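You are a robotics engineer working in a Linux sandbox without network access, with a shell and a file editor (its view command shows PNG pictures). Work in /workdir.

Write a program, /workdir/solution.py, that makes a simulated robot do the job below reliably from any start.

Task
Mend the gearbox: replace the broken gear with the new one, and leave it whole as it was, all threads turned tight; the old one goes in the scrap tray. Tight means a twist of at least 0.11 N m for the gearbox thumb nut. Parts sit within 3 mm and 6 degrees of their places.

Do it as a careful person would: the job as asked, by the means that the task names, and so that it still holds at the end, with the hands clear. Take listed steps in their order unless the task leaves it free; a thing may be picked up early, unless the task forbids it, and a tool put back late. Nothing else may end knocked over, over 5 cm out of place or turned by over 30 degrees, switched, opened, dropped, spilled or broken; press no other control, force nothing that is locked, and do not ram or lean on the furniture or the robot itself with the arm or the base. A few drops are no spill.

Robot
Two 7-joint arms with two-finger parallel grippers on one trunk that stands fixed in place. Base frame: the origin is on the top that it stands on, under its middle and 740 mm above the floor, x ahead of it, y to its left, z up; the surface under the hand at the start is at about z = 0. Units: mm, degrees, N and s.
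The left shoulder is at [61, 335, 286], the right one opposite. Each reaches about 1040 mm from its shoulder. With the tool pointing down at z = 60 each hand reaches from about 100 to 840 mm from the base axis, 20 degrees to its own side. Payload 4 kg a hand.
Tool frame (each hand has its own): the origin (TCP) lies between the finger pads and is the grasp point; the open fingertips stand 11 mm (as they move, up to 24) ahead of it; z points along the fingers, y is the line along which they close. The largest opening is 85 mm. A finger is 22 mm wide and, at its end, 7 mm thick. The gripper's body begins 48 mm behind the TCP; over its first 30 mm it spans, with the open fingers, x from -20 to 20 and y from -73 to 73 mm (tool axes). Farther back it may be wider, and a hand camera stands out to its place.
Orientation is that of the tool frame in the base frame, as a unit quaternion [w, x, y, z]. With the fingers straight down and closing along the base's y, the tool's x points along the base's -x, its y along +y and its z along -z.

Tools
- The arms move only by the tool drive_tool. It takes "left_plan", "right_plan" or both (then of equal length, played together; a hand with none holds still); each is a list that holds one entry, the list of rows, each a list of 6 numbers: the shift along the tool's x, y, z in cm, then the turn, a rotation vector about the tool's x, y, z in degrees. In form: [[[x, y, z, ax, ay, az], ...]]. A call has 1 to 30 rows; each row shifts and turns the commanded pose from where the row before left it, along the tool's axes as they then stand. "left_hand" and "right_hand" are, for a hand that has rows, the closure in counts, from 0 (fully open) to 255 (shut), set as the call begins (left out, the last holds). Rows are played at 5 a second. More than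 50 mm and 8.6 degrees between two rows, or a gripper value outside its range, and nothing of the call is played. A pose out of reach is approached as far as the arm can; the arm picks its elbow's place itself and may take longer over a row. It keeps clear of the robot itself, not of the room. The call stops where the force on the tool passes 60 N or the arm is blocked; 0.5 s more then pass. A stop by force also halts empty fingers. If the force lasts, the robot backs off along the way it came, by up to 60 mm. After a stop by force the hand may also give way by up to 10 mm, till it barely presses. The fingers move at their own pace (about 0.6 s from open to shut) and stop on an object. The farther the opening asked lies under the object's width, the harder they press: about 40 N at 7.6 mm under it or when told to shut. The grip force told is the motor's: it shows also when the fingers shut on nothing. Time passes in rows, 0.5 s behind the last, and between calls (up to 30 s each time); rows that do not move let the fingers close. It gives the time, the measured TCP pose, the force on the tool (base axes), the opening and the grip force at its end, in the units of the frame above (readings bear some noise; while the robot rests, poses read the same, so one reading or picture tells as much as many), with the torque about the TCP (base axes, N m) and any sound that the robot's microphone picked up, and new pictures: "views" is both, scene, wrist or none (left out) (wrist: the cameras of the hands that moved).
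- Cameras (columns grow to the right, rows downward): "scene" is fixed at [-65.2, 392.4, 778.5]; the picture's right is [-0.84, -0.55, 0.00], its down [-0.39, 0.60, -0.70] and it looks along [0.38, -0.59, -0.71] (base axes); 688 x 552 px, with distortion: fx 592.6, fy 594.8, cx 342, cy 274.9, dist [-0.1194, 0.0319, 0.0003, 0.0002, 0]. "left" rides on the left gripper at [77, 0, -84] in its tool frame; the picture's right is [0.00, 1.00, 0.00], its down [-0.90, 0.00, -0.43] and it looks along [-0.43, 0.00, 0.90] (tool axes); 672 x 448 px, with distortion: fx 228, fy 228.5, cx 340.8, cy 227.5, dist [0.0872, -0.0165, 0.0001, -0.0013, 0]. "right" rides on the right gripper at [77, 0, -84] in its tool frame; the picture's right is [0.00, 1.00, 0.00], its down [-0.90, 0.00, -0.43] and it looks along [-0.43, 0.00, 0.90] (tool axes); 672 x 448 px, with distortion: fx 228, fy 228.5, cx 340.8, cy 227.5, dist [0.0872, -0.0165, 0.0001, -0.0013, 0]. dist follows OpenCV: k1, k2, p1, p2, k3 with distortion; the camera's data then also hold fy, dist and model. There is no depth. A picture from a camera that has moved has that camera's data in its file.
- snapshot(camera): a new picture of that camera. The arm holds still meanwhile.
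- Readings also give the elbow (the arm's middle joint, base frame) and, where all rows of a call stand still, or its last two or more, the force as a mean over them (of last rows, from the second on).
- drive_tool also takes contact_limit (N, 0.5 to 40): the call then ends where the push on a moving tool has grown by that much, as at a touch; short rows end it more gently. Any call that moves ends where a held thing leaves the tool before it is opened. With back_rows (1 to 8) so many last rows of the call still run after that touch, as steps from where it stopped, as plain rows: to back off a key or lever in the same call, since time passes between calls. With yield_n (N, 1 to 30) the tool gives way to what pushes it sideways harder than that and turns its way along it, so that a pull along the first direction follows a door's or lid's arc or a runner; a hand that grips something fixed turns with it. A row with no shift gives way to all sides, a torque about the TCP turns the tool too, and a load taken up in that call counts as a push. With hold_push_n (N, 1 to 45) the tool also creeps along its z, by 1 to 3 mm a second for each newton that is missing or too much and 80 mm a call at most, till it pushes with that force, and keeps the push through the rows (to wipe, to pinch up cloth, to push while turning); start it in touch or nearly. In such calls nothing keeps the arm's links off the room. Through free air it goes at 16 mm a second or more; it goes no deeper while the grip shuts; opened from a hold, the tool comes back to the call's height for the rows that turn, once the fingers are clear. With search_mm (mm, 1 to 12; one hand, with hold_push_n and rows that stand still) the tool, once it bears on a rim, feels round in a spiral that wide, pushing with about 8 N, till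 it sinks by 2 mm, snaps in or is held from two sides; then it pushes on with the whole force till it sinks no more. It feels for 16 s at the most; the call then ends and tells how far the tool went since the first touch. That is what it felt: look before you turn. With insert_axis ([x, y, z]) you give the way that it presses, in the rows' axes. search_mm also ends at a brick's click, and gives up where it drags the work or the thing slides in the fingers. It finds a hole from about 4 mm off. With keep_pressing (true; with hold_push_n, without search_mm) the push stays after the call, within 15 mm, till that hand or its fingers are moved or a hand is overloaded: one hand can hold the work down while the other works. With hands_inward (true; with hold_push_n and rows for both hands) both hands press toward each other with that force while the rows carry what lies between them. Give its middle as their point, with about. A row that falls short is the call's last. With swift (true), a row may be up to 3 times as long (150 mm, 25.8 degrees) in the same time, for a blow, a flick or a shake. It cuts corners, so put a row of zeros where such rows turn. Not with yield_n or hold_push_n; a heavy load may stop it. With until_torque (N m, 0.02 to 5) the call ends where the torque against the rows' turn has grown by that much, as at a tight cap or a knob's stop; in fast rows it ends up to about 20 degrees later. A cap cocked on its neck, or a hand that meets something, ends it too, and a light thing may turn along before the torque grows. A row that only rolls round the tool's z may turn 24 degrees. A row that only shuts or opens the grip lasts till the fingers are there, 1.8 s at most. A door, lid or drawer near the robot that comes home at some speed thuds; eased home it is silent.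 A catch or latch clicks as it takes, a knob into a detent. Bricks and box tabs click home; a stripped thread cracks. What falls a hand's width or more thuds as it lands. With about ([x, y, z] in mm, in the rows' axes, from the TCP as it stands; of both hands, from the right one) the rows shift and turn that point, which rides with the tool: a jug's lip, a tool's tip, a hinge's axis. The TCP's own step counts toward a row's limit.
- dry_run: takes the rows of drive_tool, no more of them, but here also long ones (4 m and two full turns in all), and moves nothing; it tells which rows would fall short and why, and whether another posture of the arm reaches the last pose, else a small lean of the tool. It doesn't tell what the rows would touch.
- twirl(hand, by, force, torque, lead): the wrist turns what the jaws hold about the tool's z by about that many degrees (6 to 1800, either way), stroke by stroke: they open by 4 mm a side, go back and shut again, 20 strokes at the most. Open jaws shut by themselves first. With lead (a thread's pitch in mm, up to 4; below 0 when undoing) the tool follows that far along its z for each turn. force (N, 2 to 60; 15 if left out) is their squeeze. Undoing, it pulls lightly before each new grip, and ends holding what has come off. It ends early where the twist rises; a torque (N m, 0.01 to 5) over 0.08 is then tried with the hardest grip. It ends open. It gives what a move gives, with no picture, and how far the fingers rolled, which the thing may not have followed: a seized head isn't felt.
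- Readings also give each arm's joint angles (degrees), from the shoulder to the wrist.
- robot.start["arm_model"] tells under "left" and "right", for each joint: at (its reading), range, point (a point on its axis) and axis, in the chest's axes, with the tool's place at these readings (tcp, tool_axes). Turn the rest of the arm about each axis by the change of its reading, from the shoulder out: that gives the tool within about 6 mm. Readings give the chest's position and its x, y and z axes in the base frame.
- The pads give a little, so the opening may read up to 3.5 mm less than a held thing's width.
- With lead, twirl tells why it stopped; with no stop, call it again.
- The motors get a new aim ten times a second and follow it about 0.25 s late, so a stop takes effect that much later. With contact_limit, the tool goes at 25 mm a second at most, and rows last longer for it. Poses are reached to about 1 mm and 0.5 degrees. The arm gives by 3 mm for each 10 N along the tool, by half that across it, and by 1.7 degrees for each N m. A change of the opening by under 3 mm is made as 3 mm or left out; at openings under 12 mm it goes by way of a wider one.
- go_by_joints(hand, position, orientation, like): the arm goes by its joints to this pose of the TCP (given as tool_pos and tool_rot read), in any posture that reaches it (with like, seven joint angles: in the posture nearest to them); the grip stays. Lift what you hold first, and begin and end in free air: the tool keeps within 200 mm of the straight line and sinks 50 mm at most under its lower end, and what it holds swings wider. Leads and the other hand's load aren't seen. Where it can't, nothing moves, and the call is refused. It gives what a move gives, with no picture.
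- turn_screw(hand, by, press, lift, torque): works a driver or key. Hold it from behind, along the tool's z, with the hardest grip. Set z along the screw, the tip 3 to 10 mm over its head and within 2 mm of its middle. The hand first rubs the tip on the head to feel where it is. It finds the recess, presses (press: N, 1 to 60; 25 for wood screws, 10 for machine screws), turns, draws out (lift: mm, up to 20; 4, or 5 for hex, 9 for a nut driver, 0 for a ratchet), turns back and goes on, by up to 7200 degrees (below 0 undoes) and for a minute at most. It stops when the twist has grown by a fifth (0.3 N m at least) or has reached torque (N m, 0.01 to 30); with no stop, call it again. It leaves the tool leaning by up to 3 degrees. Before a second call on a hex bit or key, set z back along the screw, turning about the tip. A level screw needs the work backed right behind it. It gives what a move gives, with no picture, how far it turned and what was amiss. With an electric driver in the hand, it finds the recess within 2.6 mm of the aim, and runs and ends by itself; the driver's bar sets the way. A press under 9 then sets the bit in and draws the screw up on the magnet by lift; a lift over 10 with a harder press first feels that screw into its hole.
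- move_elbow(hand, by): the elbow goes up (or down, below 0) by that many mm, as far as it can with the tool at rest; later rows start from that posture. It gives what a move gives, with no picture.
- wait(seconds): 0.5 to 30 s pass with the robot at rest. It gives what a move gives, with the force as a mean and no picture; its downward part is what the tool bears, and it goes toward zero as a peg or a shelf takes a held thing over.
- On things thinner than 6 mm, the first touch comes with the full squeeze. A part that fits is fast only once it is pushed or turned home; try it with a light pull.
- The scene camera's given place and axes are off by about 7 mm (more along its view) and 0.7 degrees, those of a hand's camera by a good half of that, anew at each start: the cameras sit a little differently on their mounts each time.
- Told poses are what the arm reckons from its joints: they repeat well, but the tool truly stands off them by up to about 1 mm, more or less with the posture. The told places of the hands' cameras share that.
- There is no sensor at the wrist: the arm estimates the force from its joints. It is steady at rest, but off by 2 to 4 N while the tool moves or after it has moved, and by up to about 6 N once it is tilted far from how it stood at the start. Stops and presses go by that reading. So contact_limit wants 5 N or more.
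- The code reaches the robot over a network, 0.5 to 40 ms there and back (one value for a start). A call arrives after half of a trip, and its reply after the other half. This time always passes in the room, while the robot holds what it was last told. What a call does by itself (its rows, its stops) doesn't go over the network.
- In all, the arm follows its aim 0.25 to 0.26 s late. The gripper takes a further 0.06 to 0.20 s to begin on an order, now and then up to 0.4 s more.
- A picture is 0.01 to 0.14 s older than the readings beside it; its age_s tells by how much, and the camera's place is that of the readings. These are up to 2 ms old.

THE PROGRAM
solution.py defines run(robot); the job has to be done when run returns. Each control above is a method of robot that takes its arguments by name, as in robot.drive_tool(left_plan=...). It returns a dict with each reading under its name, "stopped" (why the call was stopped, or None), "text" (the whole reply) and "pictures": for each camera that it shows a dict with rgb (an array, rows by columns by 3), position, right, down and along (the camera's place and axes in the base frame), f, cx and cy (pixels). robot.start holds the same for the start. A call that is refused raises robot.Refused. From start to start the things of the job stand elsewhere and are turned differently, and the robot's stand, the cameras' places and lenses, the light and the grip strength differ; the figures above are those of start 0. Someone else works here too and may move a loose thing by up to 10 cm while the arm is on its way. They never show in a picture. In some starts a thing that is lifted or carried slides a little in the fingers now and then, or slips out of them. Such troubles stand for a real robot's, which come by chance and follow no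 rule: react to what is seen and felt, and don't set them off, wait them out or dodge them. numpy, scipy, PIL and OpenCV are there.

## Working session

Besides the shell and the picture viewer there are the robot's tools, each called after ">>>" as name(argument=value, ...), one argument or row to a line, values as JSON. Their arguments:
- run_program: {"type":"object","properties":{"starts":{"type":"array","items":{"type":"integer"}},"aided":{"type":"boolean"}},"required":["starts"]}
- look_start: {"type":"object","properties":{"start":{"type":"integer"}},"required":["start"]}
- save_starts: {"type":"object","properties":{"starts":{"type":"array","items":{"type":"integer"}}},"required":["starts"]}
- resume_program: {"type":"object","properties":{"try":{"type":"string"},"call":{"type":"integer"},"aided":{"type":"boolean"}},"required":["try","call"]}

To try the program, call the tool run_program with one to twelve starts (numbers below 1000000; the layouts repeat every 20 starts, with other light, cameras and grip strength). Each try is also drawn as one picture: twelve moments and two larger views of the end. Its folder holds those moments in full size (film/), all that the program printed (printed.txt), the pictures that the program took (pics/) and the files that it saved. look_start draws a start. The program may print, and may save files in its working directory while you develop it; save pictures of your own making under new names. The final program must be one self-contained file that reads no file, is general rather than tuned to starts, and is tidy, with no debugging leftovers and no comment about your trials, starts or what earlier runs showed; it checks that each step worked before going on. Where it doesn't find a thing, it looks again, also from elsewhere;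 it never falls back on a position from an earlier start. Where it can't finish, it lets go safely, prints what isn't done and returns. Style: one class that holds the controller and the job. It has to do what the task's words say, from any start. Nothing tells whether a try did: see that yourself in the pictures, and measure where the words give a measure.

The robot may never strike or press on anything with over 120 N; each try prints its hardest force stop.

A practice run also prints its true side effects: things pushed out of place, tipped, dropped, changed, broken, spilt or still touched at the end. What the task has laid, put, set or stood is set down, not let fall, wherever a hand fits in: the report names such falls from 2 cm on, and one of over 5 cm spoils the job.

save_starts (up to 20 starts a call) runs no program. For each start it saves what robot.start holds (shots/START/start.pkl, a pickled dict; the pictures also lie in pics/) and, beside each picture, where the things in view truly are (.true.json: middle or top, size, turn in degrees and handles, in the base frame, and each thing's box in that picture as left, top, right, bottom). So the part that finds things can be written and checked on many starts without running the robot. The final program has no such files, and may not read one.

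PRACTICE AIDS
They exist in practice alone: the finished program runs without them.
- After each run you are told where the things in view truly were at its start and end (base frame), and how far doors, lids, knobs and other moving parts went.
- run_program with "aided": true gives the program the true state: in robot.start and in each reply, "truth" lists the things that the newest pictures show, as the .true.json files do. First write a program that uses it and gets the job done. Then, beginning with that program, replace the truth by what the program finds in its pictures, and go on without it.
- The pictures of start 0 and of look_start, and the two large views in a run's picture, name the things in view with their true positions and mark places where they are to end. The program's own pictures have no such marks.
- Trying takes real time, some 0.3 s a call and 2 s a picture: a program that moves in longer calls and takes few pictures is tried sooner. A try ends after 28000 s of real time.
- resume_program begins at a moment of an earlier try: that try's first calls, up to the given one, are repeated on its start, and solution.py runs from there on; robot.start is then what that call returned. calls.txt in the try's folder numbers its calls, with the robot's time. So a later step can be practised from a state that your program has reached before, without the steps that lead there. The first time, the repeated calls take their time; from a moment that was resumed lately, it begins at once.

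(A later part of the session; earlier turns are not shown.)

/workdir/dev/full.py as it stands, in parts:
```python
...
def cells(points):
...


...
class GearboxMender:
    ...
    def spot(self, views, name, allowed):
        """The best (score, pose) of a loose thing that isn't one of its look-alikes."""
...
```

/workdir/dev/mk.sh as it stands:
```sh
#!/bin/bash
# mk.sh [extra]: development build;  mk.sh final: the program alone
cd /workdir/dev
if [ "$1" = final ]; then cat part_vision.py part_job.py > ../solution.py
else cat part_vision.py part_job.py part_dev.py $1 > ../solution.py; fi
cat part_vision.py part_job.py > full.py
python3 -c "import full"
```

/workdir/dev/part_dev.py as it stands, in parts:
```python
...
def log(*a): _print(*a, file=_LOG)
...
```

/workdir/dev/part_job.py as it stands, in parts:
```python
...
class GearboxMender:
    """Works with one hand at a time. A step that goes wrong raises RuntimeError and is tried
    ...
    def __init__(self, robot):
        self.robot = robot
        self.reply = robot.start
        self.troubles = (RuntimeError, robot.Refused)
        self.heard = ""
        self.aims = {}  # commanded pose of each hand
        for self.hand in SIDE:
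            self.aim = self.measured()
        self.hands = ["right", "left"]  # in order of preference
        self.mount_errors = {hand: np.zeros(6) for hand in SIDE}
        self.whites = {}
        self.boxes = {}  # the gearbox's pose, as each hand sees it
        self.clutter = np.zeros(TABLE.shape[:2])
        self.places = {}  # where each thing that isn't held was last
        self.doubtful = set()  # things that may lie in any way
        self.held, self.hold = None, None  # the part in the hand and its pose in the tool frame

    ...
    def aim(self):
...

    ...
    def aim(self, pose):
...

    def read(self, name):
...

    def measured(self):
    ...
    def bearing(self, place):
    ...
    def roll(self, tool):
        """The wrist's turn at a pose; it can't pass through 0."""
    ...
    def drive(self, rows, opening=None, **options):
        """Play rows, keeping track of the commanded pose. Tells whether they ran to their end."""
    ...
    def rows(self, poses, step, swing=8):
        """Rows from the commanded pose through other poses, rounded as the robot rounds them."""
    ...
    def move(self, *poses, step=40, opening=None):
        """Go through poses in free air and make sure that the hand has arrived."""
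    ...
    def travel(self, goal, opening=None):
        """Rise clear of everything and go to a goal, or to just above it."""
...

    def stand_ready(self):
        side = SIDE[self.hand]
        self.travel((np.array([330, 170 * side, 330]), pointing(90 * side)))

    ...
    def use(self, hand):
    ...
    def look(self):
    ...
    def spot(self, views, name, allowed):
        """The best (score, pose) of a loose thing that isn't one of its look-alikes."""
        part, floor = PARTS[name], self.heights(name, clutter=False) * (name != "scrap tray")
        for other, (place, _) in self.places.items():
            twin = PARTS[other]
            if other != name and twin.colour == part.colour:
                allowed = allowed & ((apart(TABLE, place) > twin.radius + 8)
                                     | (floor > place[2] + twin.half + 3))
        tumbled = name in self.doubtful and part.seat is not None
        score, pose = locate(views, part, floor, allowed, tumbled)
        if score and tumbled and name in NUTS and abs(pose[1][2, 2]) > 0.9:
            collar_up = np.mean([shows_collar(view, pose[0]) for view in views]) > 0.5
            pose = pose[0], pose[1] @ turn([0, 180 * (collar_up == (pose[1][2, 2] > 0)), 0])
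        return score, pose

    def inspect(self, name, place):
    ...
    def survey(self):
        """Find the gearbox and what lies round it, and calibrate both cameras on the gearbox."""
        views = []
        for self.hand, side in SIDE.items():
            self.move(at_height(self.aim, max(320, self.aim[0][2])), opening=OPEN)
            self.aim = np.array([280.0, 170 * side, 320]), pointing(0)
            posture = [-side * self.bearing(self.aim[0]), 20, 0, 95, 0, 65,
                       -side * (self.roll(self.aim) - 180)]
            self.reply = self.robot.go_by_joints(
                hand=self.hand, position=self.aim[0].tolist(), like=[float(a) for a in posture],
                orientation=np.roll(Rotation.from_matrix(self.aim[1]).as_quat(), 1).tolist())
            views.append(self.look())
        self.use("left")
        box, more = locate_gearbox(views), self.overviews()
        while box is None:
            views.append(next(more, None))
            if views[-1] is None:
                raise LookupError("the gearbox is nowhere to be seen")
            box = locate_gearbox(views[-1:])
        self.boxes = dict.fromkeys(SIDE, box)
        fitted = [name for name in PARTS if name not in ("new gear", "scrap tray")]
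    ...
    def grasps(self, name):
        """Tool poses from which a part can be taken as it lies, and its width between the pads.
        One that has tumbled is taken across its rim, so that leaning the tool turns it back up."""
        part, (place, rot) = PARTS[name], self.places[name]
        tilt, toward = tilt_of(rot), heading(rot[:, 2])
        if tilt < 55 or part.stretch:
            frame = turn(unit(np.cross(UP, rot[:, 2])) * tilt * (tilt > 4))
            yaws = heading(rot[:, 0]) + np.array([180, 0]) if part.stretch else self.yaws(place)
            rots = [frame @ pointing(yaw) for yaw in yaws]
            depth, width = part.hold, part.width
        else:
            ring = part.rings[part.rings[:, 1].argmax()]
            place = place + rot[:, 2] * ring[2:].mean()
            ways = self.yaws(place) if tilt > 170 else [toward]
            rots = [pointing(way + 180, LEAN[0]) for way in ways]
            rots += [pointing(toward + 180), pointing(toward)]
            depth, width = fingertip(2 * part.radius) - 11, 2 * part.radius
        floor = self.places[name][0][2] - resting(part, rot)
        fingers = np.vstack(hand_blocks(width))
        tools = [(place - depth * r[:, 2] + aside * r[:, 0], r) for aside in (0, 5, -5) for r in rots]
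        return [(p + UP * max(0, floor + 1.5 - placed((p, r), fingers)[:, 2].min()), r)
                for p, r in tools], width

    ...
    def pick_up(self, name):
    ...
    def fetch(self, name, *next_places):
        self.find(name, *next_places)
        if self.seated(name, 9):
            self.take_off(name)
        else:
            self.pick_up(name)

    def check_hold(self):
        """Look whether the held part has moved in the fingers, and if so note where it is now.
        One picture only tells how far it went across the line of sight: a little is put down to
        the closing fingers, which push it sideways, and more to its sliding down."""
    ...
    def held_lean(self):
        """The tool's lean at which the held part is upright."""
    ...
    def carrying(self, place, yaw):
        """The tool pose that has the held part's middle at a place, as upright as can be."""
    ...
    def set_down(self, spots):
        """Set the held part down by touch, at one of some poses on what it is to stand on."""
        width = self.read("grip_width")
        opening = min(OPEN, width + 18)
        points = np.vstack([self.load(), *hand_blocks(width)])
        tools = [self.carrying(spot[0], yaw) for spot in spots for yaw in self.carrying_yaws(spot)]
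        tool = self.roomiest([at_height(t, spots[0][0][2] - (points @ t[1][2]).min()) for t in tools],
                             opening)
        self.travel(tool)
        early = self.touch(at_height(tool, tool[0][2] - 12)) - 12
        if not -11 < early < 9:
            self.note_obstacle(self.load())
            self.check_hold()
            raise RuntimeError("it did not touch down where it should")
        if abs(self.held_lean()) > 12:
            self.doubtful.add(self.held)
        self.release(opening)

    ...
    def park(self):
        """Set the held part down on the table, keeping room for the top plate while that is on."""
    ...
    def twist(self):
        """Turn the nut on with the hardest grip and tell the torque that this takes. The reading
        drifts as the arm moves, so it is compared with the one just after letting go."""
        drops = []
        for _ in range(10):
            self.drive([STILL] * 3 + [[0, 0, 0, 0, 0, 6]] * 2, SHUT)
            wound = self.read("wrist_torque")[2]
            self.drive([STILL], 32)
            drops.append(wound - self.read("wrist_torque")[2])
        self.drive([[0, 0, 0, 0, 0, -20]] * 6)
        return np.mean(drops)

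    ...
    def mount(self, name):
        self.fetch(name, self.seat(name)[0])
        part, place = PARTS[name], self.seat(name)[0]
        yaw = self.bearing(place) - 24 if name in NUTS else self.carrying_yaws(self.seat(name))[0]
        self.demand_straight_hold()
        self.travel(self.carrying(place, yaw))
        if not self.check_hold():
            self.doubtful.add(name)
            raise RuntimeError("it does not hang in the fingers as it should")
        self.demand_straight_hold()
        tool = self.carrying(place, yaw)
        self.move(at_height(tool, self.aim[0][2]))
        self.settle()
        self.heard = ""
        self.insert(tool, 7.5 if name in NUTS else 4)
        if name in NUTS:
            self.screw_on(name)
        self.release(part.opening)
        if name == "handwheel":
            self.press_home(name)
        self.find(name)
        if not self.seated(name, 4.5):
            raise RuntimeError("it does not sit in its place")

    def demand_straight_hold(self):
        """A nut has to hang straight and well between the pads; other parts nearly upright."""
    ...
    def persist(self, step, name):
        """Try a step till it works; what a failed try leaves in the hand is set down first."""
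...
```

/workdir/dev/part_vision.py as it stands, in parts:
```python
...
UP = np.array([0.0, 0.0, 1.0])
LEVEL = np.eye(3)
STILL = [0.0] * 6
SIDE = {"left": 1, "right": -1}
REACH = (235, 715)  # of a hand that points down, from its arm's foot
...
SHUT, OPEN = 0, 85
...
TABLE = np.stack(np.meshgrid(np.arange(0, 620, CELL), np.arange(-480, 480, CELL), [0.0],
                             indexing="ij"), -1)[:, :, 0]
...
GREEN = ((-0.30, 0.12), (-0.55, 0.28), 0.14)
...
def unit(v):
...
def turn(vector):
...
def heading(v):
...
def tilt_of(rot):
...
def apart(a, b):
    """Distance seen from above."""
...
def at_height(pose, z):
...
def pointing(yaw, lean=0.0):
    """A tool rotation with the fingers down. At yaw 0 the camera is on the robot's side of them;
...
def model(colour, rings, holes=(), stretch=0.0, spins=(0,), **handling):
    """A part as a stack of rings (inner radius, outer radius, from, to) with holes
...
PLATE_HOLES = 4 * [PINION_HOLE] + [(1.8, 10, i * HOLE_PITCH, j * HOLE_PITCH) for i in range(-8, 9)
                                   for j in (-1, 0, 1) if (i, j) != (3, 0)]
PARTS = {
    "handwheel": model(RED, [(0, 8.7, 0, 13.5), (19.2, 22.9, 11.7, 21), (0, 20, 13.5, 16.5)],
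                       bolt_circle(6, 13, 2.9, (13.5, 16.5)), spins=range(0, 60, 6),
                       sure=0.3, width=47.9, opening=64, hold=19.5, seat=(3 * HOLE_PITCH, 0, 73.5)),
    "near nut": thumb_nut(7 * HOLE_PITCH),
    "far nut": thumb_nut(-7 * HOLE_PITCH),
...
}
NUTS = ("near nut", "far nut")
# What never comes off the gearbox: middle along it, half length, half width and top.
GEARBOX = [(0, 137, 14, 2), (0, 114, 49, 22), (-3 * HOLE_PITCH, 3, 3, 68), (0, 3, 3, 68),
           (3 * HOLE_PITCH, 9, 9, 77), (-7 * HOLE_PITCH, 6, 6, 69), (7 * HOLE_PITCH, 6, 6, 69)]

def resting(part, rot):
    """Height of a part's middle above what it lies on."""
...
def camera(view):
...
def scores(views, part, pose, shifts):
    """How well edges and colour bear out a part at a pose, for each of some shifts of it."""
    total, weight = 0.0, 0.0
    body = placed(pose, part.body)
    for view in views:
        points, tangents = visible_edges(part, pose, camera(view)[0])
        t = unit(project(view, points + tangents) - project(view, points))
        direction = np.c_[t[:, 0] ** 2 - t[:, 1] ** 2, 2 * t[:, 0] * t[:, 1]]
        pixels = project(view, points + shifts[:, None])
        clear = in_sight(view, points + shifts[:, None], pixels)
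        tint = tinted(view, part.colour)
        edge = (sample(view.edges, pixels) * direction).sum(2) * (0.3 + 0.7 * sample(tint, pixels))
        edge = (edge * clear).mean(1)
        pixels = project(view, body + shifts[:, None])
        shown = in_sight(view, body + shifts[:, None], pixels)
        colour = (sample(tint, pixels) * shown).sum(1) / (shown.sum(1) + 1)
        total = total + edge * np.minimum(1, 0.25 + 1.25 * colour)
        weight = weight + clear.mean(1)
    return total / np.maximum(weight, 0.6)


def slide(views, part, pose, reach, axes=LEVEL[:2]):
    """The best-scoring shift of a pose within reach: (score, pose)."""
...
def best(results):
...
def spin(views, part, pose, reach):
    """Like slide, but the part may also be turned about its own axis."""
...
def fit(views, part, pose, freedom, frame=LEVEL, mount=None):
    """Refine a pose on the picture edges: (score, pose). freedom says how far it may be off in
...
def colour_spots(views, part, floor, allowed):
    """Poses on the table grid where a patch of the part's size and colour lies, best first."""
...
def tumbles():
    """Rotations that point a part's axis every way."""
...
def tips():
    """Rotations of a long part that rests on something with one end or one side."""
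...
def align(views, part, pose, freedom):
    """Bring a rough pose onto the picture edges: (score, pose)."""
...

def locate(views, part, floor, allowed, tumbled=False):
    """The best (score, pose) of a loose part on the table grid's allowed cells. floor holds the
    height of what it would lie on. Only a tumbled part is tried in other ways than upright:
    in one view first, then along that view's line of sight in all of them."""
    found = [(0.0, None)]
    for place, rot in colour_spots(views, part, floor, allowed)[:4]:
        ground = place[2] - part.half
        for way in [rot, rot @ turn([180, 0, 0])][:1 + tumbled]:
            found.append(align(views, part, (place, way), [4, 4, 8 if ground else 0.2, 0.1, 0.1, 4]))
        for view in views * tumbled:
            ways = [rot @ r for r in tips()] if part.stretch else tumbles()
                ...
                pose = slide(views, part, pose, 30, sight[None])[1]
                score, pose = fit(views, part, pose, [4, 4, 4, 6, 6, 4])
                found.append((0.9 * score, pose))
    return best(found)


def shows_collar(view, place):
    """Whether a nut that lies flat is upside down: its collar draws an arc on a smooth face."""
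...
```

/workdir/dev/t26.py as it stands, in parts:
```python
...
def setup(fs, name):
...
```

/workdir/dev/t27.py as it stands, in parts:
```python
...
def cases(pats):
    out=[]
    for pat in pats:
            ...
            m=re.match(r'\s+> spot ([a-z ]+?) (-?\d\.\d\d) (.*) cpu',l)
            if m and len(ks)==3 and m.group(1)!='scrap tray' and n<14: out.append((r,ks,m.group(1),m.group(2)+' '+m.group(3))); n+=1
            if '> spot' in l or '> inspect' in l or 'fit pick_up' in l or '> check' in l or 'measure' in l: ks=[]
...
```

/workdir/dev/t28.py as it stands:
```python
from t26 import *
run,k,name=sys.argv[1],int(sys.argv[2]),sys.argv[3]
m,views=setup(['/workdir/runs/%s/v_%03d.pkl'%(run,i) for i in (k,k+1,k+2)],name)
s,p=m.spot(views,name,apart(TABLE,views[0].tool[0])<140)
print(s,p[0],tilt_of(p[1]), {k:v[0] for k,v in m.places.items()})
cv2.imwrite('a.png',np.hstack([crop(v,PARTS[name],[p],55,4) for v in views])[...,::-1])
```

View /workdir/dev/a.png

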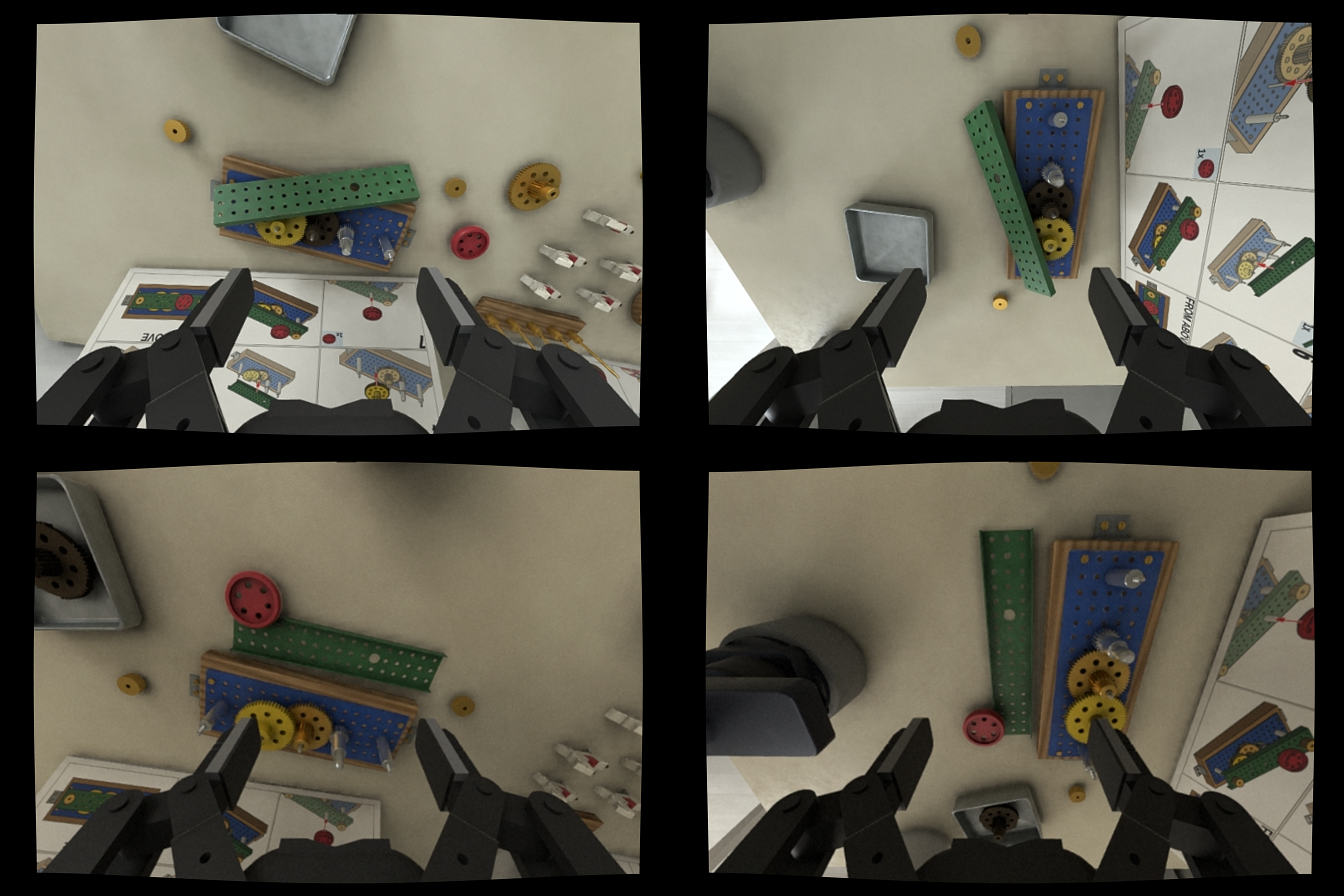

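```bash
cd /workdir/dev; python3 - <<'EOF'
s=open('part_vision.py').read()
s=s.replace('return total / np.maximum(weight, 0.6)','return total / np.maximum(weight, max(0.6, len(views) - 1))')
s=s.replace('''        for way in [rot, rot @ turn([180, 0, 0])][:1 + tumbled]:
''','''        for way in [rot, rot @ FLIP] if tumbled and not part.stretch else [rot]:
''')
s=s.replace('''                score, pose = fit(views, part, pose, [4, 4, 4, 6, 6, 4])
                found.append((0.9 * score, pose))
''','''                score, pose = fit(views, part, spin(views, part, pose, 3)[1], [4, 4, 4, 6, 6, 4])
                found.append((0.9 * score, pose))
''')
s=s.replace('LEVEL = np.eye(3)\n','LEVEL = np.eye(3)\nFLIP = np.diag([1.0, -1.0, -1.0])\n')
s=s.replace('''NUTS = ("near nut", "far nut")
''','''NUTS = ("near nut", "far nut")
UPTURNED_PLATE = model(GREEN, [(0, 22, 0, 1.5), (20.5, 22, 1.5, 10)],
                       [(r, 1.5, x, y) for r, _, x, y in PLATE_HOLES], 86, PARTS["top plate"].spins)
''')
open('part_vision.py','w').write(s)

s=open('part_job.py').read()
s=s.replace('''            pose = pose[0], pose[1] @ turn([0, 180 * (collar_up == (pose[1][2, 2] > 0)), 0])
        return score, pose
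''','''            if collar_up == (pose[1][2, 2] > 0):
                pose = pose[0], pose[1] @ FLIP
        if tumbled and name == "top plate":
            rival, upturned = locate(views, UPTURNED_PLATE, floor, allowed, tumbled)
            if rival > score:
                return rival, (upturned[0], upturned[1] @ FLIP)
        return score, pose
''')
s=s.replace('''    def stand_ready(self):
''','''    def reset_arm(self):
        """Rise, then go by the joints to the usual posture: elbow up, hand over the table."""
        side = SIDE[self.hand]
        self.drive(self.rows([at_height(self.aim, max(320, self.aim[0][2]))], 30), OPEN)
        if self.measured()[0][2] < 280:
            self.aim = self.measured()
            self.stand_ready()
        goal = np.array([280.0, 170 * side, 320]), pointing(0)
        posture = [-side * self.bearing(goal[0]), 20, 0, 95, 0, 65, -side * (self.roll(goal) - 180)]
        self.reply = self.robot.go_by_joints(
            hand=self.hand, position=goal[0].tolist(), like=[float(a) for a in posture],
            orientation=np.roll(Rotation.from_matrix(goal[1]).as_quat(), 1).tolist())
        self.aim = goal

    def stand_ready(self):
''')
old=s[s.index("        for self.hand, side in SIDE.items():\n            self.move(at_height"):s.index("            views.append(self.look())\n        self.use(\"left\")")]
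s=s.replace(old,"        for self.hand in SIDE:\n            self.reset_arm()\n")
s=s.replace('''        tools = [(place - depth * r[:, 2] + aside * r[:, 0], r) for aside in (0, 5, -5) for r in rots]
''','''        along = (0, 40, -40, 75, -75) if part.stretch else (0, 5, -5)
        tools = [(place + r @ [x, y, -depth], r) for y in (0, 5, -5) for x in along for r in rots]
''')
s=s.replace('''        else:
            self.pick_up(name)

''','''        else:
            self.pick_up(name)
        self.demand_straight_hold()

''')
s=s.replace('''        if abs(self.held_lean()) > 12:
            raise RuntimeError("it has to be stood up first")
''','')
s=s.replace('''        self.demand_straight_hold()
        self.travel(self.carrying(place, yaw))''','''        self.travel(self.carrying(place, yaw))''')
s=s.replace('''        for _ in range(10):
            try:
                if self.held:
                    self.park()
                return step(name)''','''        for tries in range(14):
            try:
                if self.held:
                    self.park()
                if tries:
                    self.reset_arm()
                return step(name)''')
s=s.replace('''        tilt, toward = tilt_of(rot), heading(rot[:, 2])
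''','''        tilt, toward = tilt_of(rot), heading(rot[:, 2])
        if part.stretch and tilt > 90:
            raise LookupError(f"the {name} has fallen on its back")
''')
open('part_job.py','w').write(s)
EOF
cat > x_drop.py <<'EOF'

# dev only: lets go of carried parts at random moments to exercise the recovery
_drive = GearboxMender.drive
_state = {'rng': None, 'armed': False}
def _rng(s):
    if _state['rng'] is None: _state['rng'] = np.random.default_rng(_SEED + int(s.robot.start['pictures']['scene']['rgb'][::37, ::41].sum()))
    return _state['rng']
def _d(s, rows, opening=None, **o):
    rng = _rng(s); st = [f.name for f in traceback.extract_stack()]
    if s.held and 'travel' in st and len(rows) > 3 and _state['armed'] and (len(rows) > 8 or rng.random() < 0.25):
        _state['armed'] = False; k = int(rng.integers(1, len(rows) - 1))
        _drive(s, rows[:k], opening, **o); name = s.held
        log('DROP', name, s.aim[0]); _state['drop'] = s.aim[0]
        w = s.read('grip_width'); s.held = None
        _drive(s, rows[k:k + 2], min(85, w + 25)); s.held = name
        return _drive(s, [STILL], SHUT)
    return _drive(s, rows, opening, **o)
GearboxMender.drive = _d
def _try(m, step, name, drop=True):
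    _state['armed'] = drop; _state['drop'] = None; t = m.reply['time']; ok = False
    global print
    old = print; said = []
    def print(*a): said.append(a[0].split(': ')[-1][:22]); log('PRINT', *a)
    seen = []; f = GearboxMender.find
    def g(s, n, *a):
        r = f(s, n, *a)
        if _state['drop'] is not None and n == name: seen.append('%s t%.0f' % (r[0].round().astype(int), tilt_of(r[1])))
        return r
    GearboxMender.find = g
    try: m.persist(step, name); ok = True
    except Exception as e: said.append(repr(e))
    GearboxMender.find = f; print = old
    if drop or not ok: print('OK' if ok else 'FAIL', step.__name__, name, 'landed', seen[:1], said[1:])
    return ok
_SEED = 0
EOF
cat > x_plate.py <<'EOF'
def _dev(m):
    m.survey()
    for n in ('handwheel', *NUTS): _try(m, m.strip, n, False)
    for i in range(3):
        if not _try(m, m.strip, 'top plate') or not _try(m, m.mount, 'top plate'): return
EOF
./mk.sh "x_drop.py x_plate.py"; export OMP_NUM_THREADS=1; python3 t26.py;  python3 t28.py 023_start9 33 'broken gear' | cut -c1-80; python3 t28.py 029_start2 76 'yellow gear'| cut -c1-80;  python3 t28.py 027_start34 37 'top plate'| cut -c1-80
```

```text
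029_start4 0.43 [345.96 -52.27  37.83] 109.0109921924318 47.30082269120525 60.01901340484619 [345.0, -53.0, 38.0]
029_start4 0.47 [346.07 -52.16  37.84] 108.98506826288288 47.4022494103531 68.32863903045654 [345.0, -53.0, 38.0]
029_start3 0.39 [206.01  15.06  -3.57] 92.50119656226829 1.1148077403891048 52.28284001350403 [205.0, 15.0, 5.0]
0.40472427239128644 [ 262.13 -136.57    7.49] 148.26246997172993 {'new gear': ar
0.22479167382892318 [238.57 194.5   27.12] 90.33695212262606 {'scrap tray': arra
0.5471847869499236 [299.44 -40.07   4.75] 0.013259249176425009 {'scrap tray': ar
```

```bash
cd /workdir/dev; python3 - <<'EOF'
s=open('part_vision.py').read()
old=s[s.index('def locate(views'):s.index('def shows_collar')]
new='''def tumbled_guesses(views, part, place, rot):
    """Likely poses of a part that lies about a place in any way. They are picked in one view,
    where a wrong height does no harm, and moved along its line of sight to suit the others."""
    ways = [rot @ r for r in tips()] if part.stretch else list(tumbles())
    lying = [(place + UP * (resting(part, r) - part.half), r) for r in ways]
    ranked = [(*slide([view], part, pose, 4 + part.radius / 3), view)
              for view in views for pose in lying]
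    for _, pose, view in sorted(ranked, key=lambda result: -result[0])[:8]:
        if part.stretch:
            pose = align([view], part, pose, [4, 4, 8, 6, 6, 4])[1]
        yield slide(views, part, pose, 30, unit(pose[0] - camera(view)[0])[None])[1]


def locate(views, part, floor, allowed, tumbled=False):
    """The best (score, pose) of a loose part on the table grid's allowed cells. floor holds the
    height of what it would lie on; only a tumbled part is tried in other ways than upright."""
    found = [(0.0, None)]
    for place, rot in colour_spots(views, part, floor, allowed)[:4]:
        flat = [4, 4, 8 if place[2] > part.half else 0.2, 0.1, 0.1, 4]
        found.append(align(views, part, (place, rot), flat))
        if tumbled and not part.stretch:
            found.append(align(views, part, (place, rot @ FLIP), flat))
        if tumbled and best(found)[0] < 1.8 * part.sure:
            for guess in tumbled_guesses(views, part, place, rot):
                score, pose = align(views, part, guess, [4, 4, 4, 6, 6, 4])
                found.append((0.9 * score * (pose[0][2] > resting(part, pose[1]) - 3), pose))
    return best(found)


'''
s=s.replace(old,new)
open('part_vision.py','w').write(s)
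EOF
./mk.sh "x_drop.py x_plate.py"; sed -i "s/and n<14:/and n<(2 if r[-11:] in ('027_start34',) else 5 if r[-10:] in ('029_start3','029_start4') else 14):/" t27.py;  export OMP_NUM_THREADS=1 OPENBLAS_NUM_THREADS=1; time python3 t27.py '02[3789]_*'
```

```text
multiprocessing.pool.RemoteTraceback: 
"""
Traceback (most recent call last):
  File "/workdir/dev/t27.py", line 20, in job
    t0=time.time(); s,p=m.spot(views,name,apart(TABLE,ctr)<140)
                        ~~~~~~^^^^^^^^^^^^^^^^^^^^^^^^^^^^^^^^^
  File "/workdir/dev/full.py", line 839, in spot
    rival, upturned = locate(views, UPTURNED_PLATE, floor, allowed, tumbled)
                      ~~~~~~^^^^^^^^^^^^^^^^^^^^^^^^^^^^^^^^^^^^^^^^^^^^^^^^
  File "/workdir/dev/full.py", line 467, in locate
    if tumbled and best(found)[0] < 1.8 * part.sure:
                                          ^^^^^^^^^
AttributeError: 'types.SimpleNamespace' object has no attribute 'sure'
"""

The above exception was the direct cause of the following exception:

Traceback (most recent call last):
  File "/workdir/dev/t27.py", line 29, in <module>
    with Pool(2) as p: R=p.map(job,C,1)
                         ~~~~~^^^^^^^^^
AttributeError: 'types.SimpleNamespace' object has no attribute 'sure'

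real	2m45.194s
user	5m22.379s
sys	0m0.763s
```

```bash
cd /workdir/dev; sed -i 's/        if tumbled and best(found)\[0\] < 1.8 \* part.sure:/        if tumbled:/' part_vision.py; ./mk.sh "x_drop.py x_plate.py"; export OMP_NUM_THREADS=1 OPENBLAS_NUM_THREADS=1; time timeout 570 python3 t27.py '02[3789]_*'
```

```text
real	9m42.692s
user	0m0.389s
sys	0m0.064s
```

```bash
cd /workdir/dev; pkill -f t27.py; python3 - <<'EOF'
s=open('part_vision.py').read()
s=s.replace('''    ranked = [(*slide([view], part, pose, 4 + part.radius / 3), view)
''','''    sketch = SimpleNamespace(**{**vars(part), "edges": part.edges[::len(part.edges) // 200 + 1]})
    ranked = [(*slide([view], sketch, pose, 4 + part.radius / 3), view)
''')
s=s.replace("colour_spots(views, part, floor, allowed)[:4]:","colour_spots(views, part, floor, allowed)[:2 if part.stretch > 50 else 4]:")
open('part_vision.py','w').write(s)
EOF
./mk.sh "x_drop.py x_plate.py"; export OMP_NUM_THREADS=1 OPENBLAS_NUM_THREADS=1; cat > t29.py <<'EOF'
from t26 import *
import cProfile,pstats
print({k:len(p.edges) for k,p in PARTS.items()})
for run,k,name in (('029_start4',28,'top plate'),('029_start2',76,'yellow gear')):
    m,views=setup(['/workdir/runs/%s/v_%03d.pkl'%(run,i) for i in (k,k+1,k+2)],name)
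    pr=cProfile.Profile(); pr.enable(); s,p=m.spot(views,name,apart(TABLE,views[0].tool[0])<140); pr.disable()
    print(s,p[0],tilt_of(p[1]))
    st=pstats.Stats(pr); L=sorted(st.stats.items(),key=lambda kv:-kv[1][3])[:14]
    print(' '.join('%s:%d:%.1f'%(k[2],v[1],v[3]) for k,v in L))
EOF
python3 t29.py
```

```text
{'handwheel': 448, 'near nut': 102, 'far nut': 102, 'top plate': 796, 'yellow gear': 360, 'broken gear': 408, 'new gear': 408, 'scrap tray': 800}
0.42515108807952323 [345.96 -52.27  37.83] 47.30082269120525
spot:1:14.5 locate:2:14.5 scores:740:12.9 slide:706:12.9 align:34:11.5 <built-in method builtins.max>:1482:10.4 spin:34:10.4 best:36:10.4 <genexpr>:238:10.4 tumbled_guesses:18:5.2 project:4948:3.6 sample:6812:2.6 in_sight:2468:2.1 <method 'reduce' of 'numpy.ufunc' objects>:22529:2.1
0.29260655431081556 [237.3  190.36  27.79] 89.86166672513878
spot:1:9.0 locate:1:9.0 slide:831:8.6 scores:841:8.5 tumbled_guesses:9:7.4 project:4674:2.2 sample:6111:1.9 align:10:1.6 in_sight:2334:1.5 <remap>:6111:1.1 visible_edges:1257:1.0 <method 'reduce' of 'numpy.ufunc' objects>:29299:1.0 <built-in method builtins.max>:9225:0.9 spin:10:0.9
```

```bash
cd /workdir/dev; export OMP_NUM_THREADS=1 OPENBLAS_NUM_THREADS=1; time timeout 560 python3 t27.py '02[3789]_*'
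```

```text
63 cases; mean s 10.655737704918034
BAD 023_start2 38 yellow gear 0.13 err 30.2 tilt 126/0 true [388.0, -88.0, 40.0]  9s | old 0.05 [383.9 -94.4  92.2] h-21.0 t126
BAD 027_start35 [52, 53, 54] near nut none 0.52
BAD 027_start35 [55, 56, 57] near nut none 0.56
BAD 029_start4 35 top plate 0.23 err 14.0 tilt 61/47 true [345.0, -53.0, 38.0]  20s | old 0.15 [342.9 -53.3  37.3] h109.8 t11
real	5m38.395s
user	10m55.995s
sys	0m5.362s
```

```bash
cd /workdir/dev; python3 - <<'EOF'
s=open('part_vision.py').read()
old=s[s.index("    ranked = [(*slide([view], sketch"):s.index("def locate(views")]
new='''    for view in views:
        ranked = [slide([view], sketch, pose, 4 + part.radius / 3) for pose in lying]
        for _, pose in sorted(ranked, key=lambda result: -result[0])[:3]:
            if part.stretch:
                pose = align([view], part, pose, [4, 4, 8, 6, 6, 4])[1]
            yield slide(views, part, pose, 30, unit(pose[0] - camera(view)[0])[None])[1]


'''
s=s.replace(old,new)
open('part_vision.py','w').write(s)
EOF
./mk.sh "x_drop.py x_plate.py"; export OMP_NUM_THREADS=1 OPENBLAS_NUM_THREADS=1; time timeout 560 python3 t27.py '029_start[234]'
```

```text
24 cases; mean s 14.083333333333334
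real	3m2.951s
user	5m38.771s
sys	0m3.464s
```

>>> run_program(
  starts=[0,2,3,4,7,14],
  aided=true,
)

```text
start 0: the program ran to its end; ended at 1155 s after 451 calls; force stops 0; side effects: none; picture: runs/030_start0/film.png
truly, at the start (base frame, mm): steel pinion middle [338.0, 38.0, 49.0], turned -90.0 degrees; new gear middle [412.0, 187.0, 18.0], turned -40.0 degrees; yellow gear middle [338.0, -38.0, 40.0], turned -90.0 degrees; green top plate middle [338.0, 0.0, 55.0], turned -90.0 degrees; gearbox thumb nut middle [338.0, 89.0, 66.0], turned -90.0 degrees; gearbox thumb nut middle [338.0, -89.0, 66.0], turned -90.0 degrees; red handwheel middle [338.0, 38.0, 74.0], turned -90.0 degrees; broken gear middle [338.0, 0.0, 40.0], turned -90.0 degrees; scrap tray top [233.0, -262.0, 4.0], turned -57.0 degrees; leaflet middle [575.0, -15.0, 133.0], turned -91.0 degrees; brass pole middle [428.0, 299.0, 47.0], turned -90.0 degrees; brass pole middle [428.0, 337.0, 47.0], turned -90.0 degrees; scrap tray middle [233.0, -262.0, 12.0], turned -57.0 degrees; white horse middle [358.0, 344.0, 22.0], turned -97.0 degrees; brass pole middle [428.0, 375.0, 47.0], turned -90.0 degrees; white horse middle [303.0, 340.0, 22.0], turned -87.0 degrees
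truly, at the end (base frame, mm): 
[1155] FAIL strip top plate landed ['[231 -16  26] t66'] ['this hand cannot get a', 'this hand cannot get a', 'this hand cannot get a', 'this hand cannot get a', 'this hand cannot get a', 'this hand cannot get a', 'this hand cannot get a', 'this hand cannot get a', 'this hand cannot get a', 'this hand cannot get a', 'this hand cannot get a', 'this hand cannot get a', 'this hand cannot get a', "RuntimeError('too many tries with the top plate')"]

start 2: the program ran to its end; ended at 1833 s after 854 calls; force stops 0; side effects: none; picture: runs/030_start2/film.png
truly, at the start (base frame, mm): new gear middle [208.0, 187.0, 18.0], turned -170.0 degrees; yellow gear middle [388.0, -88.0, 40.0], turned -90.0 degrees; green top plate middle [388.0, -50.0, 55.0], turned -90.0 degrees; gearbox thumb nut middle [388.0, 39.0, 66.0], turned -90.0 degrees; gearbox thumb nut middle [388.0, -139.0, 66.0], turned -90.0 degrees; red handwheel middle [388.0, -12.0, 74.0], turned -90.0 degrees; broken gear middle [388.0, -50.0, 40.0], turned -90.0 degrees; scrap tray top [207.0, -34.0, 4.0], turned 66.0 degrees; leaflet middle [600.0, -41.0, 133.0], turned -86.0 degrees; brass pole middle [478.0, 249.0, 47.0], turned -90.0 degrees; white horse middle [353.0, 290.0, 22.0], turned -87.0 degrees; scrap tray middle [207.0, -34.0, 12.0], turned 66.0 degrees; brass pole middle [478.0, 287.0, 47.0], turned -90.0 degrees; white horse middle [408.0, 295.0, 22.0], turned -97.0 degrees; white horse middle [295.0, 315.0, 22.0], turned -95.0 degrees; brass pole middle [478.0, 325.0, 47.0], turned -90.0 degrees
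truly, at the end (base frame, mm): steel pinion middle [388.0, -11.0, 49.0], turned -90.0 degrees; new gear middle [208.0, 187.0, 18.0], turned -170.0 degrees; yellow gear middle [388.0, -88.0, 40.0], turned -88.0 degrees; green top plate middle [297.0, -114.0, 5.0], turned -90.0 degrees; gearbox thumb nut middle [338.0, 124.0, 6.0], turned -148.0 degrees; gearbox thumb nut middle [387.0, -243.0, 6.0], turned -136.0 degrees; red handwheel middle [272.0, 77.0, 11.0], turned -90.0 degrees; broken gear middle [388.0, -50.0, 40.0], turned -90.0 degrees; scrap tray top [207.0, -35.0, 4.0], turned 66.0 degrees; scrap tray middle [207.0, -35.0, 12.0], turned 66.0 degrees; leaflet middle [600.0, -41.0, 133.0], turned -86.0 degrees; leaflet middle [627.0, 540.0, 133.0], turned -90.0 degrees; white horse middle [348.0, 390.0, 22.0], turned -81.0 degrees; roundabout base middle [368.0, 540.0, 96.0], turned -90.0 degrees; pole block middle [478.0, 325.0, 7.0], turned -90.0 degrees; brass pole middle [478.0, 249.0, 47.0], turned -90.0 degrees
[871] OK strip top plate landed ['[ 337 -123   16] t30'] ['the fingers did not cl', 'the fingers did not cl', 'the fingers did not cl', 'the fingers did not cl', 'the fingers did not cl', 'the fingers did not cl', 'the place is out of re']
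[1011] OK mount top plate landed ['[ 283 -197    5] t0'] []
[1833] FAIL strip top plate landed ['[ 306 -105   25] t66'] ['this hand cannot get a', 'this hand cannot get a', 'this hand cannot get a', 'this hand cannot get a', 'this hand cannot get a', 'this hand cannot get a', 'something is in the fi', 'this hand cannot get a', 'this hand cannot get a', 'this hand cannot get a', 'this hand cannot get a', 'something is in the fi', 'this hand cannot get a', "RuntimeError('too many tries with the top plate')"]

start 3: the program ran to its end; ended at 2026 s after 782 calls; force stops 0; side effects: none; picture: runs/030_start3/film.png
truly, at the start (base frame, mm): new gear middle [112.0, 13.0, 18.0], turned 110.0 degrees; yellow gear middle [288.0, -38.0, 40.0], turned -90.0 degrees; green top plate middle [288.0, 0.0, 55.0], turned -90.0 degrees; gearbox thumb nut middle [288.0, 89.0, 66.0], turned -90.0 degrees; gearbox thumb nut middle [288.0, -89.0, 66.0], turned -90.0 degrees; red handwheel middle [288.0, 38.0, 74.0], turned -90.0 degrees; broken gear middle [288.0, 0.0, 40.0], turned -90.0 degrees; scrap tray top [190.0, -240.0, 4.0], turned 16.0 degrees; brass pole middle [378.0, 299.0, 47.0], turned -90.0 degrees; leaflet middle [518.0, -71.0, 133.0], turned -86.0 degrees; brass pole middle [378.0, 337.0, 47.0], turned -90.0 degrees; brass pole middle [378.0, 375.0, 47.0], turned -90.0 degrees; white horse middle [308.0, 345.0, 22.0], turned -97.0 degrees; pole block middle [378.0, 375.0, 7.0], turned -90.0 degrees; brass pole middle [378.0, 413.0, 47.0], turned -90.0 degrees; white horse middle [253.0, 340.0, 22.0], turned -87.0 degrees
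truly, at the end (base frame, mm): steel pinion middle [288.0, 38.0, 49.0], turned -83.0 degrees; new gear middle [112.0, 13.0, 18.0], turned 110.0 degrees; yellow gear middle [288.0, -38.0, 40.0], turned -86.0 degrees; green top plate middle [199.0, 26.0, 5.0], turned -84.0 degrees; gearbox thumb nut middle [229.0, 168.0, 6.0], turned -164.0 degrees; gearbox thumb nut middle [299.0, -192.0, 6.0], turned -154.0 degrees; red handwheel middle [153.0, -77.0, 11.0], turned -92.0 degrees; broken gear middle [288.0, 0.0, 40.0], turned -90.0 degrees; scrap tray top [190.0, -240.0, 4.0], turned 16.0 degrees; scrap tray middle [190.0, -240.0, 12.0], turned 16.0 degrees; leaflet middle [518.0, -71.0, 133.0], turned -86.0 degrees; leaflet middle [527.0, 590.0, 133.0], turned -90.0 degrees; white horse middle [253.0, 340.0, 22.0], turned -87.0 degrees; brass pole middle [378.0, 451.0, 47.0], turned -90.0 degrees; white horse middle [195.0, 365.0, 22.0], turned -95.0 degrees; white horse middle [308.0, 345.0, 22.0], turned -97.0 degrees
[694] OK strip top plate landed ['[194  74  15] t28'] ['the fingers did not cl', 'the fingers did not cl', 'the fingers did not cl', 'it is no longer where ']
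[2026] FAIL mount top plate landed ['[193  20  25] t66'] ['this hand cannot get a', 'this hand cannot get a', 'this hand cannot get a', 'this hand cannot get a', 'this hand cannot get a', 'this hand cannot get a', 'this hand cannot get a', 'this hand cannot get a', 'this hand cannot get a', 'this hand cannot get a', 'this hand cannot get a', 'this hand cannot get a', 'this hand cannot get a', "RuntimeError('too many tries with the top plate')"]

start 4: the program ran to its end; ended at 1793 s after 731 calls; force stops 0; side effects: none; picture: runs/030_start4/film.png
truly, at the start (base frame, mm): steel pinion middle [388.0, -12.0, 49.0], turned -90.0 degrees; new gear middle [280.0, 198.0, 18.0], turned 179.0 degrees; yellow gear middle [388.0, -88.0, 40.0], turned -90.0 degrees; green top plate middle [388.0, -50.0, 55.0], turned -90.0 degrees; gearbox thumb nut middle [388.0, 39.0, 66.0], turned -90.0 degrees; gearbox thumb nut middle [388.0, -139.0, 66.0], turned -90.0 degrees; red handwheel middle [388.0, -12.0, 74.0], turned -90.0 degrees; broken gear middle [388.0, -50.0, 40.0], turned -90.0 degrees; scrap tray top [187.0, -115.0, 4.0], turned -98.0 degrees; brass pole middle [478.0, 249.0, 47.0], turned -90.0 degrees; brass pole middle [478.0, 287.0, 47.0], turned -90.0 degrees; white horse middle [408.0, 294.0, 22.0], turned -97.0 degrees; white horse middle [353.0, 289.0, 22.0], turned -87.0 degrees; brass pole middle [478.0, 325.0, 47.0], turned -90.0 degrees; leaflet middle [583.0, -64.0, 133.0], turned -78.0 degrees; brass pole middle [478.0, 363.0, 47.0], turned -90.0 degrees
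truly, at the end (base frame, mm): steel pinion middle [388.0, -12.0, 49.0], turned -90.0 degrees; new gear middle [280.0, 198.0, 18.0], turned 179.0 degrees; yellow gear middle [388.0, -88.0, 40.0], turned -86.0 degrees; green top plate middle [269.0, -41.0, 5.0], turned -75.0 degrees; gearbox thumb nut middle [300.0, 102.0, 6.0], turned -154.0 degrees; gearbox thumb nut middle [327.0, -217.0, 6.0], turned -138.0 degrees; red handwheel middle [365.0, 152.0, 11.0], turned -90.0 degrees; broken gear middle [388.0, -50.0, 40.0], turned -90.0 degrees; scrap tray top [187.0, -115.0, 4.0], turned -98.0 degrees; scrap tray middle [187.0, -115.0, 12.0], turned -98.0 degrees; leaflet middle [583.0, -64.0, 133.0], turned -78.0 degrees; leaflet middle [627.0, 540.0, 133.0], turned -90.0 degrees; brass pole middle [478.0, 363.0, 47.0], turned -90.0 degrees; white horse middle [403.0, 394.0, 22.0], turned -86.0 degrees; brass pole middle [478.0, 325.0, 47.0], turned -90.0 degrees; white horse middle [353.0, 289.0, 22.0], turned -87.0 degrees
[418] OK strip top plate landed ['[326 -38  15] t28'] []
[630] OK mount top plate landed ['[308 -38  15] t28'] ['the fingers did not cl']
[726] OK strip top plate landed ['[298 -37   5] t0'] []
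[822] OK mount top plate landed ['[250  -1   5] t0'] []
[1793] FAIL strip top plate landed ['[278 -52  35] t67'] ['this hand cannot get a', 'this hand cannot get a', 'this hand cannot get a', 'this hand cannot get a', 'this hand cannot get a', 'this hand cannot get a', 'this hand cannot get a', 'this hand cannot get a', 'this hand cannot get a', 'this hand cannot get a', 'this hand cannot get a', 'this hand cannot get a', 'this hand cannot get a', "RuntimeError('too many tries with the top plate')"]

start 7: the program ran to its end; ended at 566 s after 345 calls; force stops 0; side effects: none; picture: runs/030_start7/film.png
truly, at the start (base frame, mm): new gear middle [288.0, 241.0, 18.0], turned -128.0 degrees; yellow gear middle [338.0, -38.0, 40.0], turned -90.0 degrees; green top plate middle [338.0, 0.0, 55.0], turned -90.0 degrees; gearbox thumb nut middle [338.0, 89.0, 66.0], turned -90.0 degrees; gearbox thumb nut middle [338.0, -89.0, 66.0], turned -90.0 degrees; red handwheel middle [338.0, 38.0, 74.0], turned -90.0 degrees; broken gear middle [338.0, 0.0, 40.0], turned -90.0 degrees; scrap tray top [309.0, -220.0, 4.0], turned 63.0 degrees; brass pole middle [428.0, 299.0, 47.0], turned -90.0 degrees; leaflet middle [534.0, -7.0, 133.0], turned -93.0 degrees; brass pole middle [428.0, 337.0, 47.0], turned -90.0 degrees; white horse middle [358.0, 344.0, 22.0], turned -97.0 degrees; brass pole middle [428.0, 375.0, 47.0], turned -90.0 degrees; white horse middle [303.0, 340.0, 22.0], turned -87.0 degrees; pole block middle [428.0, 375.0, 7.0], turned -90.0 degrees; brass pole middle [428.0, 413.0, 47.0], turned -90.0 degrees
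truly, at the end (base frame, mm): steel pinion middle [338.0, 38.0, 49.0], turned -90.0 degrees; new gear middle [288.0, 241.0, 18.0], turned -128.0 degrees; yellow gear middle [338.0, -38.0, 40.0], turned -90.0 degrees; green top plate middle [338.0, 0.0, 55.0], turned -90.0 degrees; gearbox thumb nut middle [237.0, 164.0, 6.0], turned -165.0 degrees; gearbox thumb nut middle [222.0, -159.0, 6.0], turned -147.0 degrees; red handwheel middle [377.0, 198.0, 11.0], turned -90.0 degrees; broken gear middle [338.0, 0.0, 40.0], turned -90.0 degrees; scrap tray top [309.0, -220.0, 4.0], turned 63.0 degrees; leaflet middle [534.0, -7.0, 133.0], turned -93.0 degrees; scrap tray middle [309.0, -220.0, 12.0], turned 63.0 degrees; brass pole middle [428.0, 299.0, 47.0], turned -90.0 degrees; brass pole middle [428.0, 451.0, 47.0], turned -90.0 degrees; brass pole middle [428.0, 413.0, 47.0], turned -90.0 degrees; leaflet middle [577.0, 590.0, 133.0], turned -90.0 degrees; brass pole middle [428.0, 375.0, 47.0], turned -90.0 degrees
[379] OK strip top plate landed [] []
[470] OK mount top plate landed ['[222   1   5] t0'] []
[493] OK strip top plate landed [] []
[518] OK mount top plate landed [] []
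[541] OK strip top plate landed [] []
[566] OK mount top plate landed [] []

start 14: the program ran to its end; ended at 977 s after 445 calls; force stops 0; side effects: none; picture: runs/030_start14/film.png
truly, at the start (base frame, mm): steel pinion middle [388.0, -62.0, 49.0], turned -90.0 degrees; new gear middle [233.0, 44.0, 18.0], turned -32.0 degrees; yellow gear middle [388.0, -138.0, 40.0], turned -90.0 degrees; green top plate middle [388.0, -100.0, 55.0], turned -90.0 degrees; gearbox thumb nut middle [388.0, -11.0, 66.0], turned -90.0 degrees; gearbox thumb nut middle [388.0, -189.0, 66.0], turned -90.0 degrees; red handwheel middle [388.0, -62.0, 74.0], turned -90.0 degrees; broken gear middle [388.0, -100.0, 40.0], turned -90.0 degrees; scrap tray top [232.0, -186.0, 4.0], turned -55.0 degrees; brass pole middle [478.0, 199.0, 47.0], turned -90.0 degrees; white horse middle [353.0, 239.0, 22.0], turned -87.0 degrees; leaflet middle [602.0, -101.0, 133.0], turned -83.0 degrees; white horse middle [408.0, 244.0, 22.0], turned -97.0 degrees; brass pole middle [478.0, 237.0, 47.0], turned -90.0 degrees; white horse middle [295.0, 265.0, 22.0], turned -95.0 degrees; brass pole middle [478.0, 275.0, 47.0], turned -90.0 degrees
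truly, at the end (base frame, mm): steel pinion middle [388.0, -62.0, 49.0], turned -92.0 degrees; new gear middle [233.0, 44.0, 18.0], turned -32.0 degrees; yellow gear middle [388.0, -138.0, 40.0], turned -91.0 degrees; green top plate middle [312.0, -93.0, 15.0], turned -86.0 degrees; gearbox thumb nut middle [402.0, 94.0, 6.0], turned -152.0 degrees; gearbox thumb nut middle [328.0, -267.0, 6.0], turned -131.0 degrees; red handwheel middle [322.0, 80.0, 11.0], turned -90.0 degrees; broken gear middle [388.0, -100.0, 40.0], turned -90.0 degrees; scrap tray top [229.0, -188.0, 4.0], turned -58.0 degrees; scrap tray middle [229.0, -188.0, 12.0], turned -58.0 degrees; white horse middle [353.0, 239.0, 22.0], turned -87.0 degrees; brass pole middle [478.0, 199.0, 47.0], turned -90.0 degrees; white horse middle [408.0, 244.0, 22.0], turned -97.0 degrees; white horse middle [295.0, 265.0, 22.0], turned -95.0 degrees; leaflet middle [602.0, -101.0, 133.0], turned -83.0 degrees; brass pole middle [478.0, 237.0, 47.0], turned -90.0 degrees
[977] FAIL strip top plate landed ['[314 -93   5] t0'] ['something is in the fi', 'something is in the fi', 'something is in the fi', 'something is in the fi', 'something is in the fi', 'something is in the fi', 'something is in the fi', 'something is in the fi', 'something is in the fi', 'something is in the fi', 'something is in the fi', 'something is in the fi', 'something is in the fi', "RuntimeError('too many tries with the top plate')"]
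```

```bash
cd /workdir/runs; for r in 0 2 3 4; do grep "> inspect top\|> spot top" 030_start$r/log.txt | tail -2 | cut -c1-150; done; grep -n "snap" 030_start3/log.txt | tail -3; awk '/DROP/{n++} n==1' 030_start3/log.txt | cut -c1-190 | grep -v "dry\|snap" | sed -n 8,24p
```

```text
   > spot top plate 0.32 [230.3 -11.3  26.8] h91.6 t65 cpu 43.6
   > inspect top plate [230.3 -11.3  26.8] h91.6 t65  cpu 44.0
   > spot top plate 0.30 [ 305.5 -120.2   26.7] h-89.9 t66 cpu 37.2
   > inspect top plate [ 305.5 -120.2   26.7] h-89.9 t66 TRUE [297.0, -114.0, 5.0] y-90.0 t180 cpu 37.5
   > spot top plate 0.30 [207.2  34.9  26.2] h95.7 t64 cpu 16.8
   > inspect top plate [207.2  34.9  26.2] h95.7 t64 TRUE [199.0, 26.0, 5.0] y-84.0 t180 cpu 17.1
   > spot top plate 0.29 [278.2 -43.1  26.1] h103.9 t64 cpu 44.6
   > inspect top plate [278.2 -43.1  26.1] h103.9 t64 TRUE [269.0, -41.0, 5.0] y-75.0 t180 cpu 44.9
2646:#773 snap 127
2649:#778 snap 128
2651:#782 snap 129
#194 364.3 move r 27 [179.8  87.4 168.5] y164.9 t0 F [ 0.6  0.3 -1. ] w 84.8 el657 {'right_hand': 0} 
#198 368.0 move r 15 [180.4  86.9 168.7] y-90.2 t0 F [ 0.6 -0.4 -0.7] w 84.8 el666 {'right_hand': 0} 
     fit align 0.19 [194.   73.3   5.1] h107.8 t0
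     fit align 0.56 [193.8  73.9  14.7] h107.7 t28
     fit align 0.52 [193.6  74.1  15. ] h107.9 t28
     fit align 0.56 [193.7  73.9  14.6] h107.7 t27
     fit align 0.52 [193.6  74.1  15. ] h107.9 t28
     fit align 0.56 [193.8  73.9  14.7] h107.7 t28
     fit align 0.52 [193.6  74.1  15. ] h107.9 t28
     fit align 0.52 [193.3  74.4  14.2] h107.9 t28
     fit align 0.52 [193.6  74.1  15. ] h107.9 t28
     fit align 0.35 [198.2  62.9  18.4] h107.3 t29
     fit align 0.52 [193.6  74.1  15. ] h107.9 t28
     fit align 0.52 [193.3  74.5  14.3] h107.9 t28
     fit align 0.52 [193.6  74.1  15. ] h107.9 t28
     fit align 0.50 [193.6  73.8  14.4] h107.9 t28
     fit align 0.52 [193.6  74.1  15. ] h107.9 t28
```

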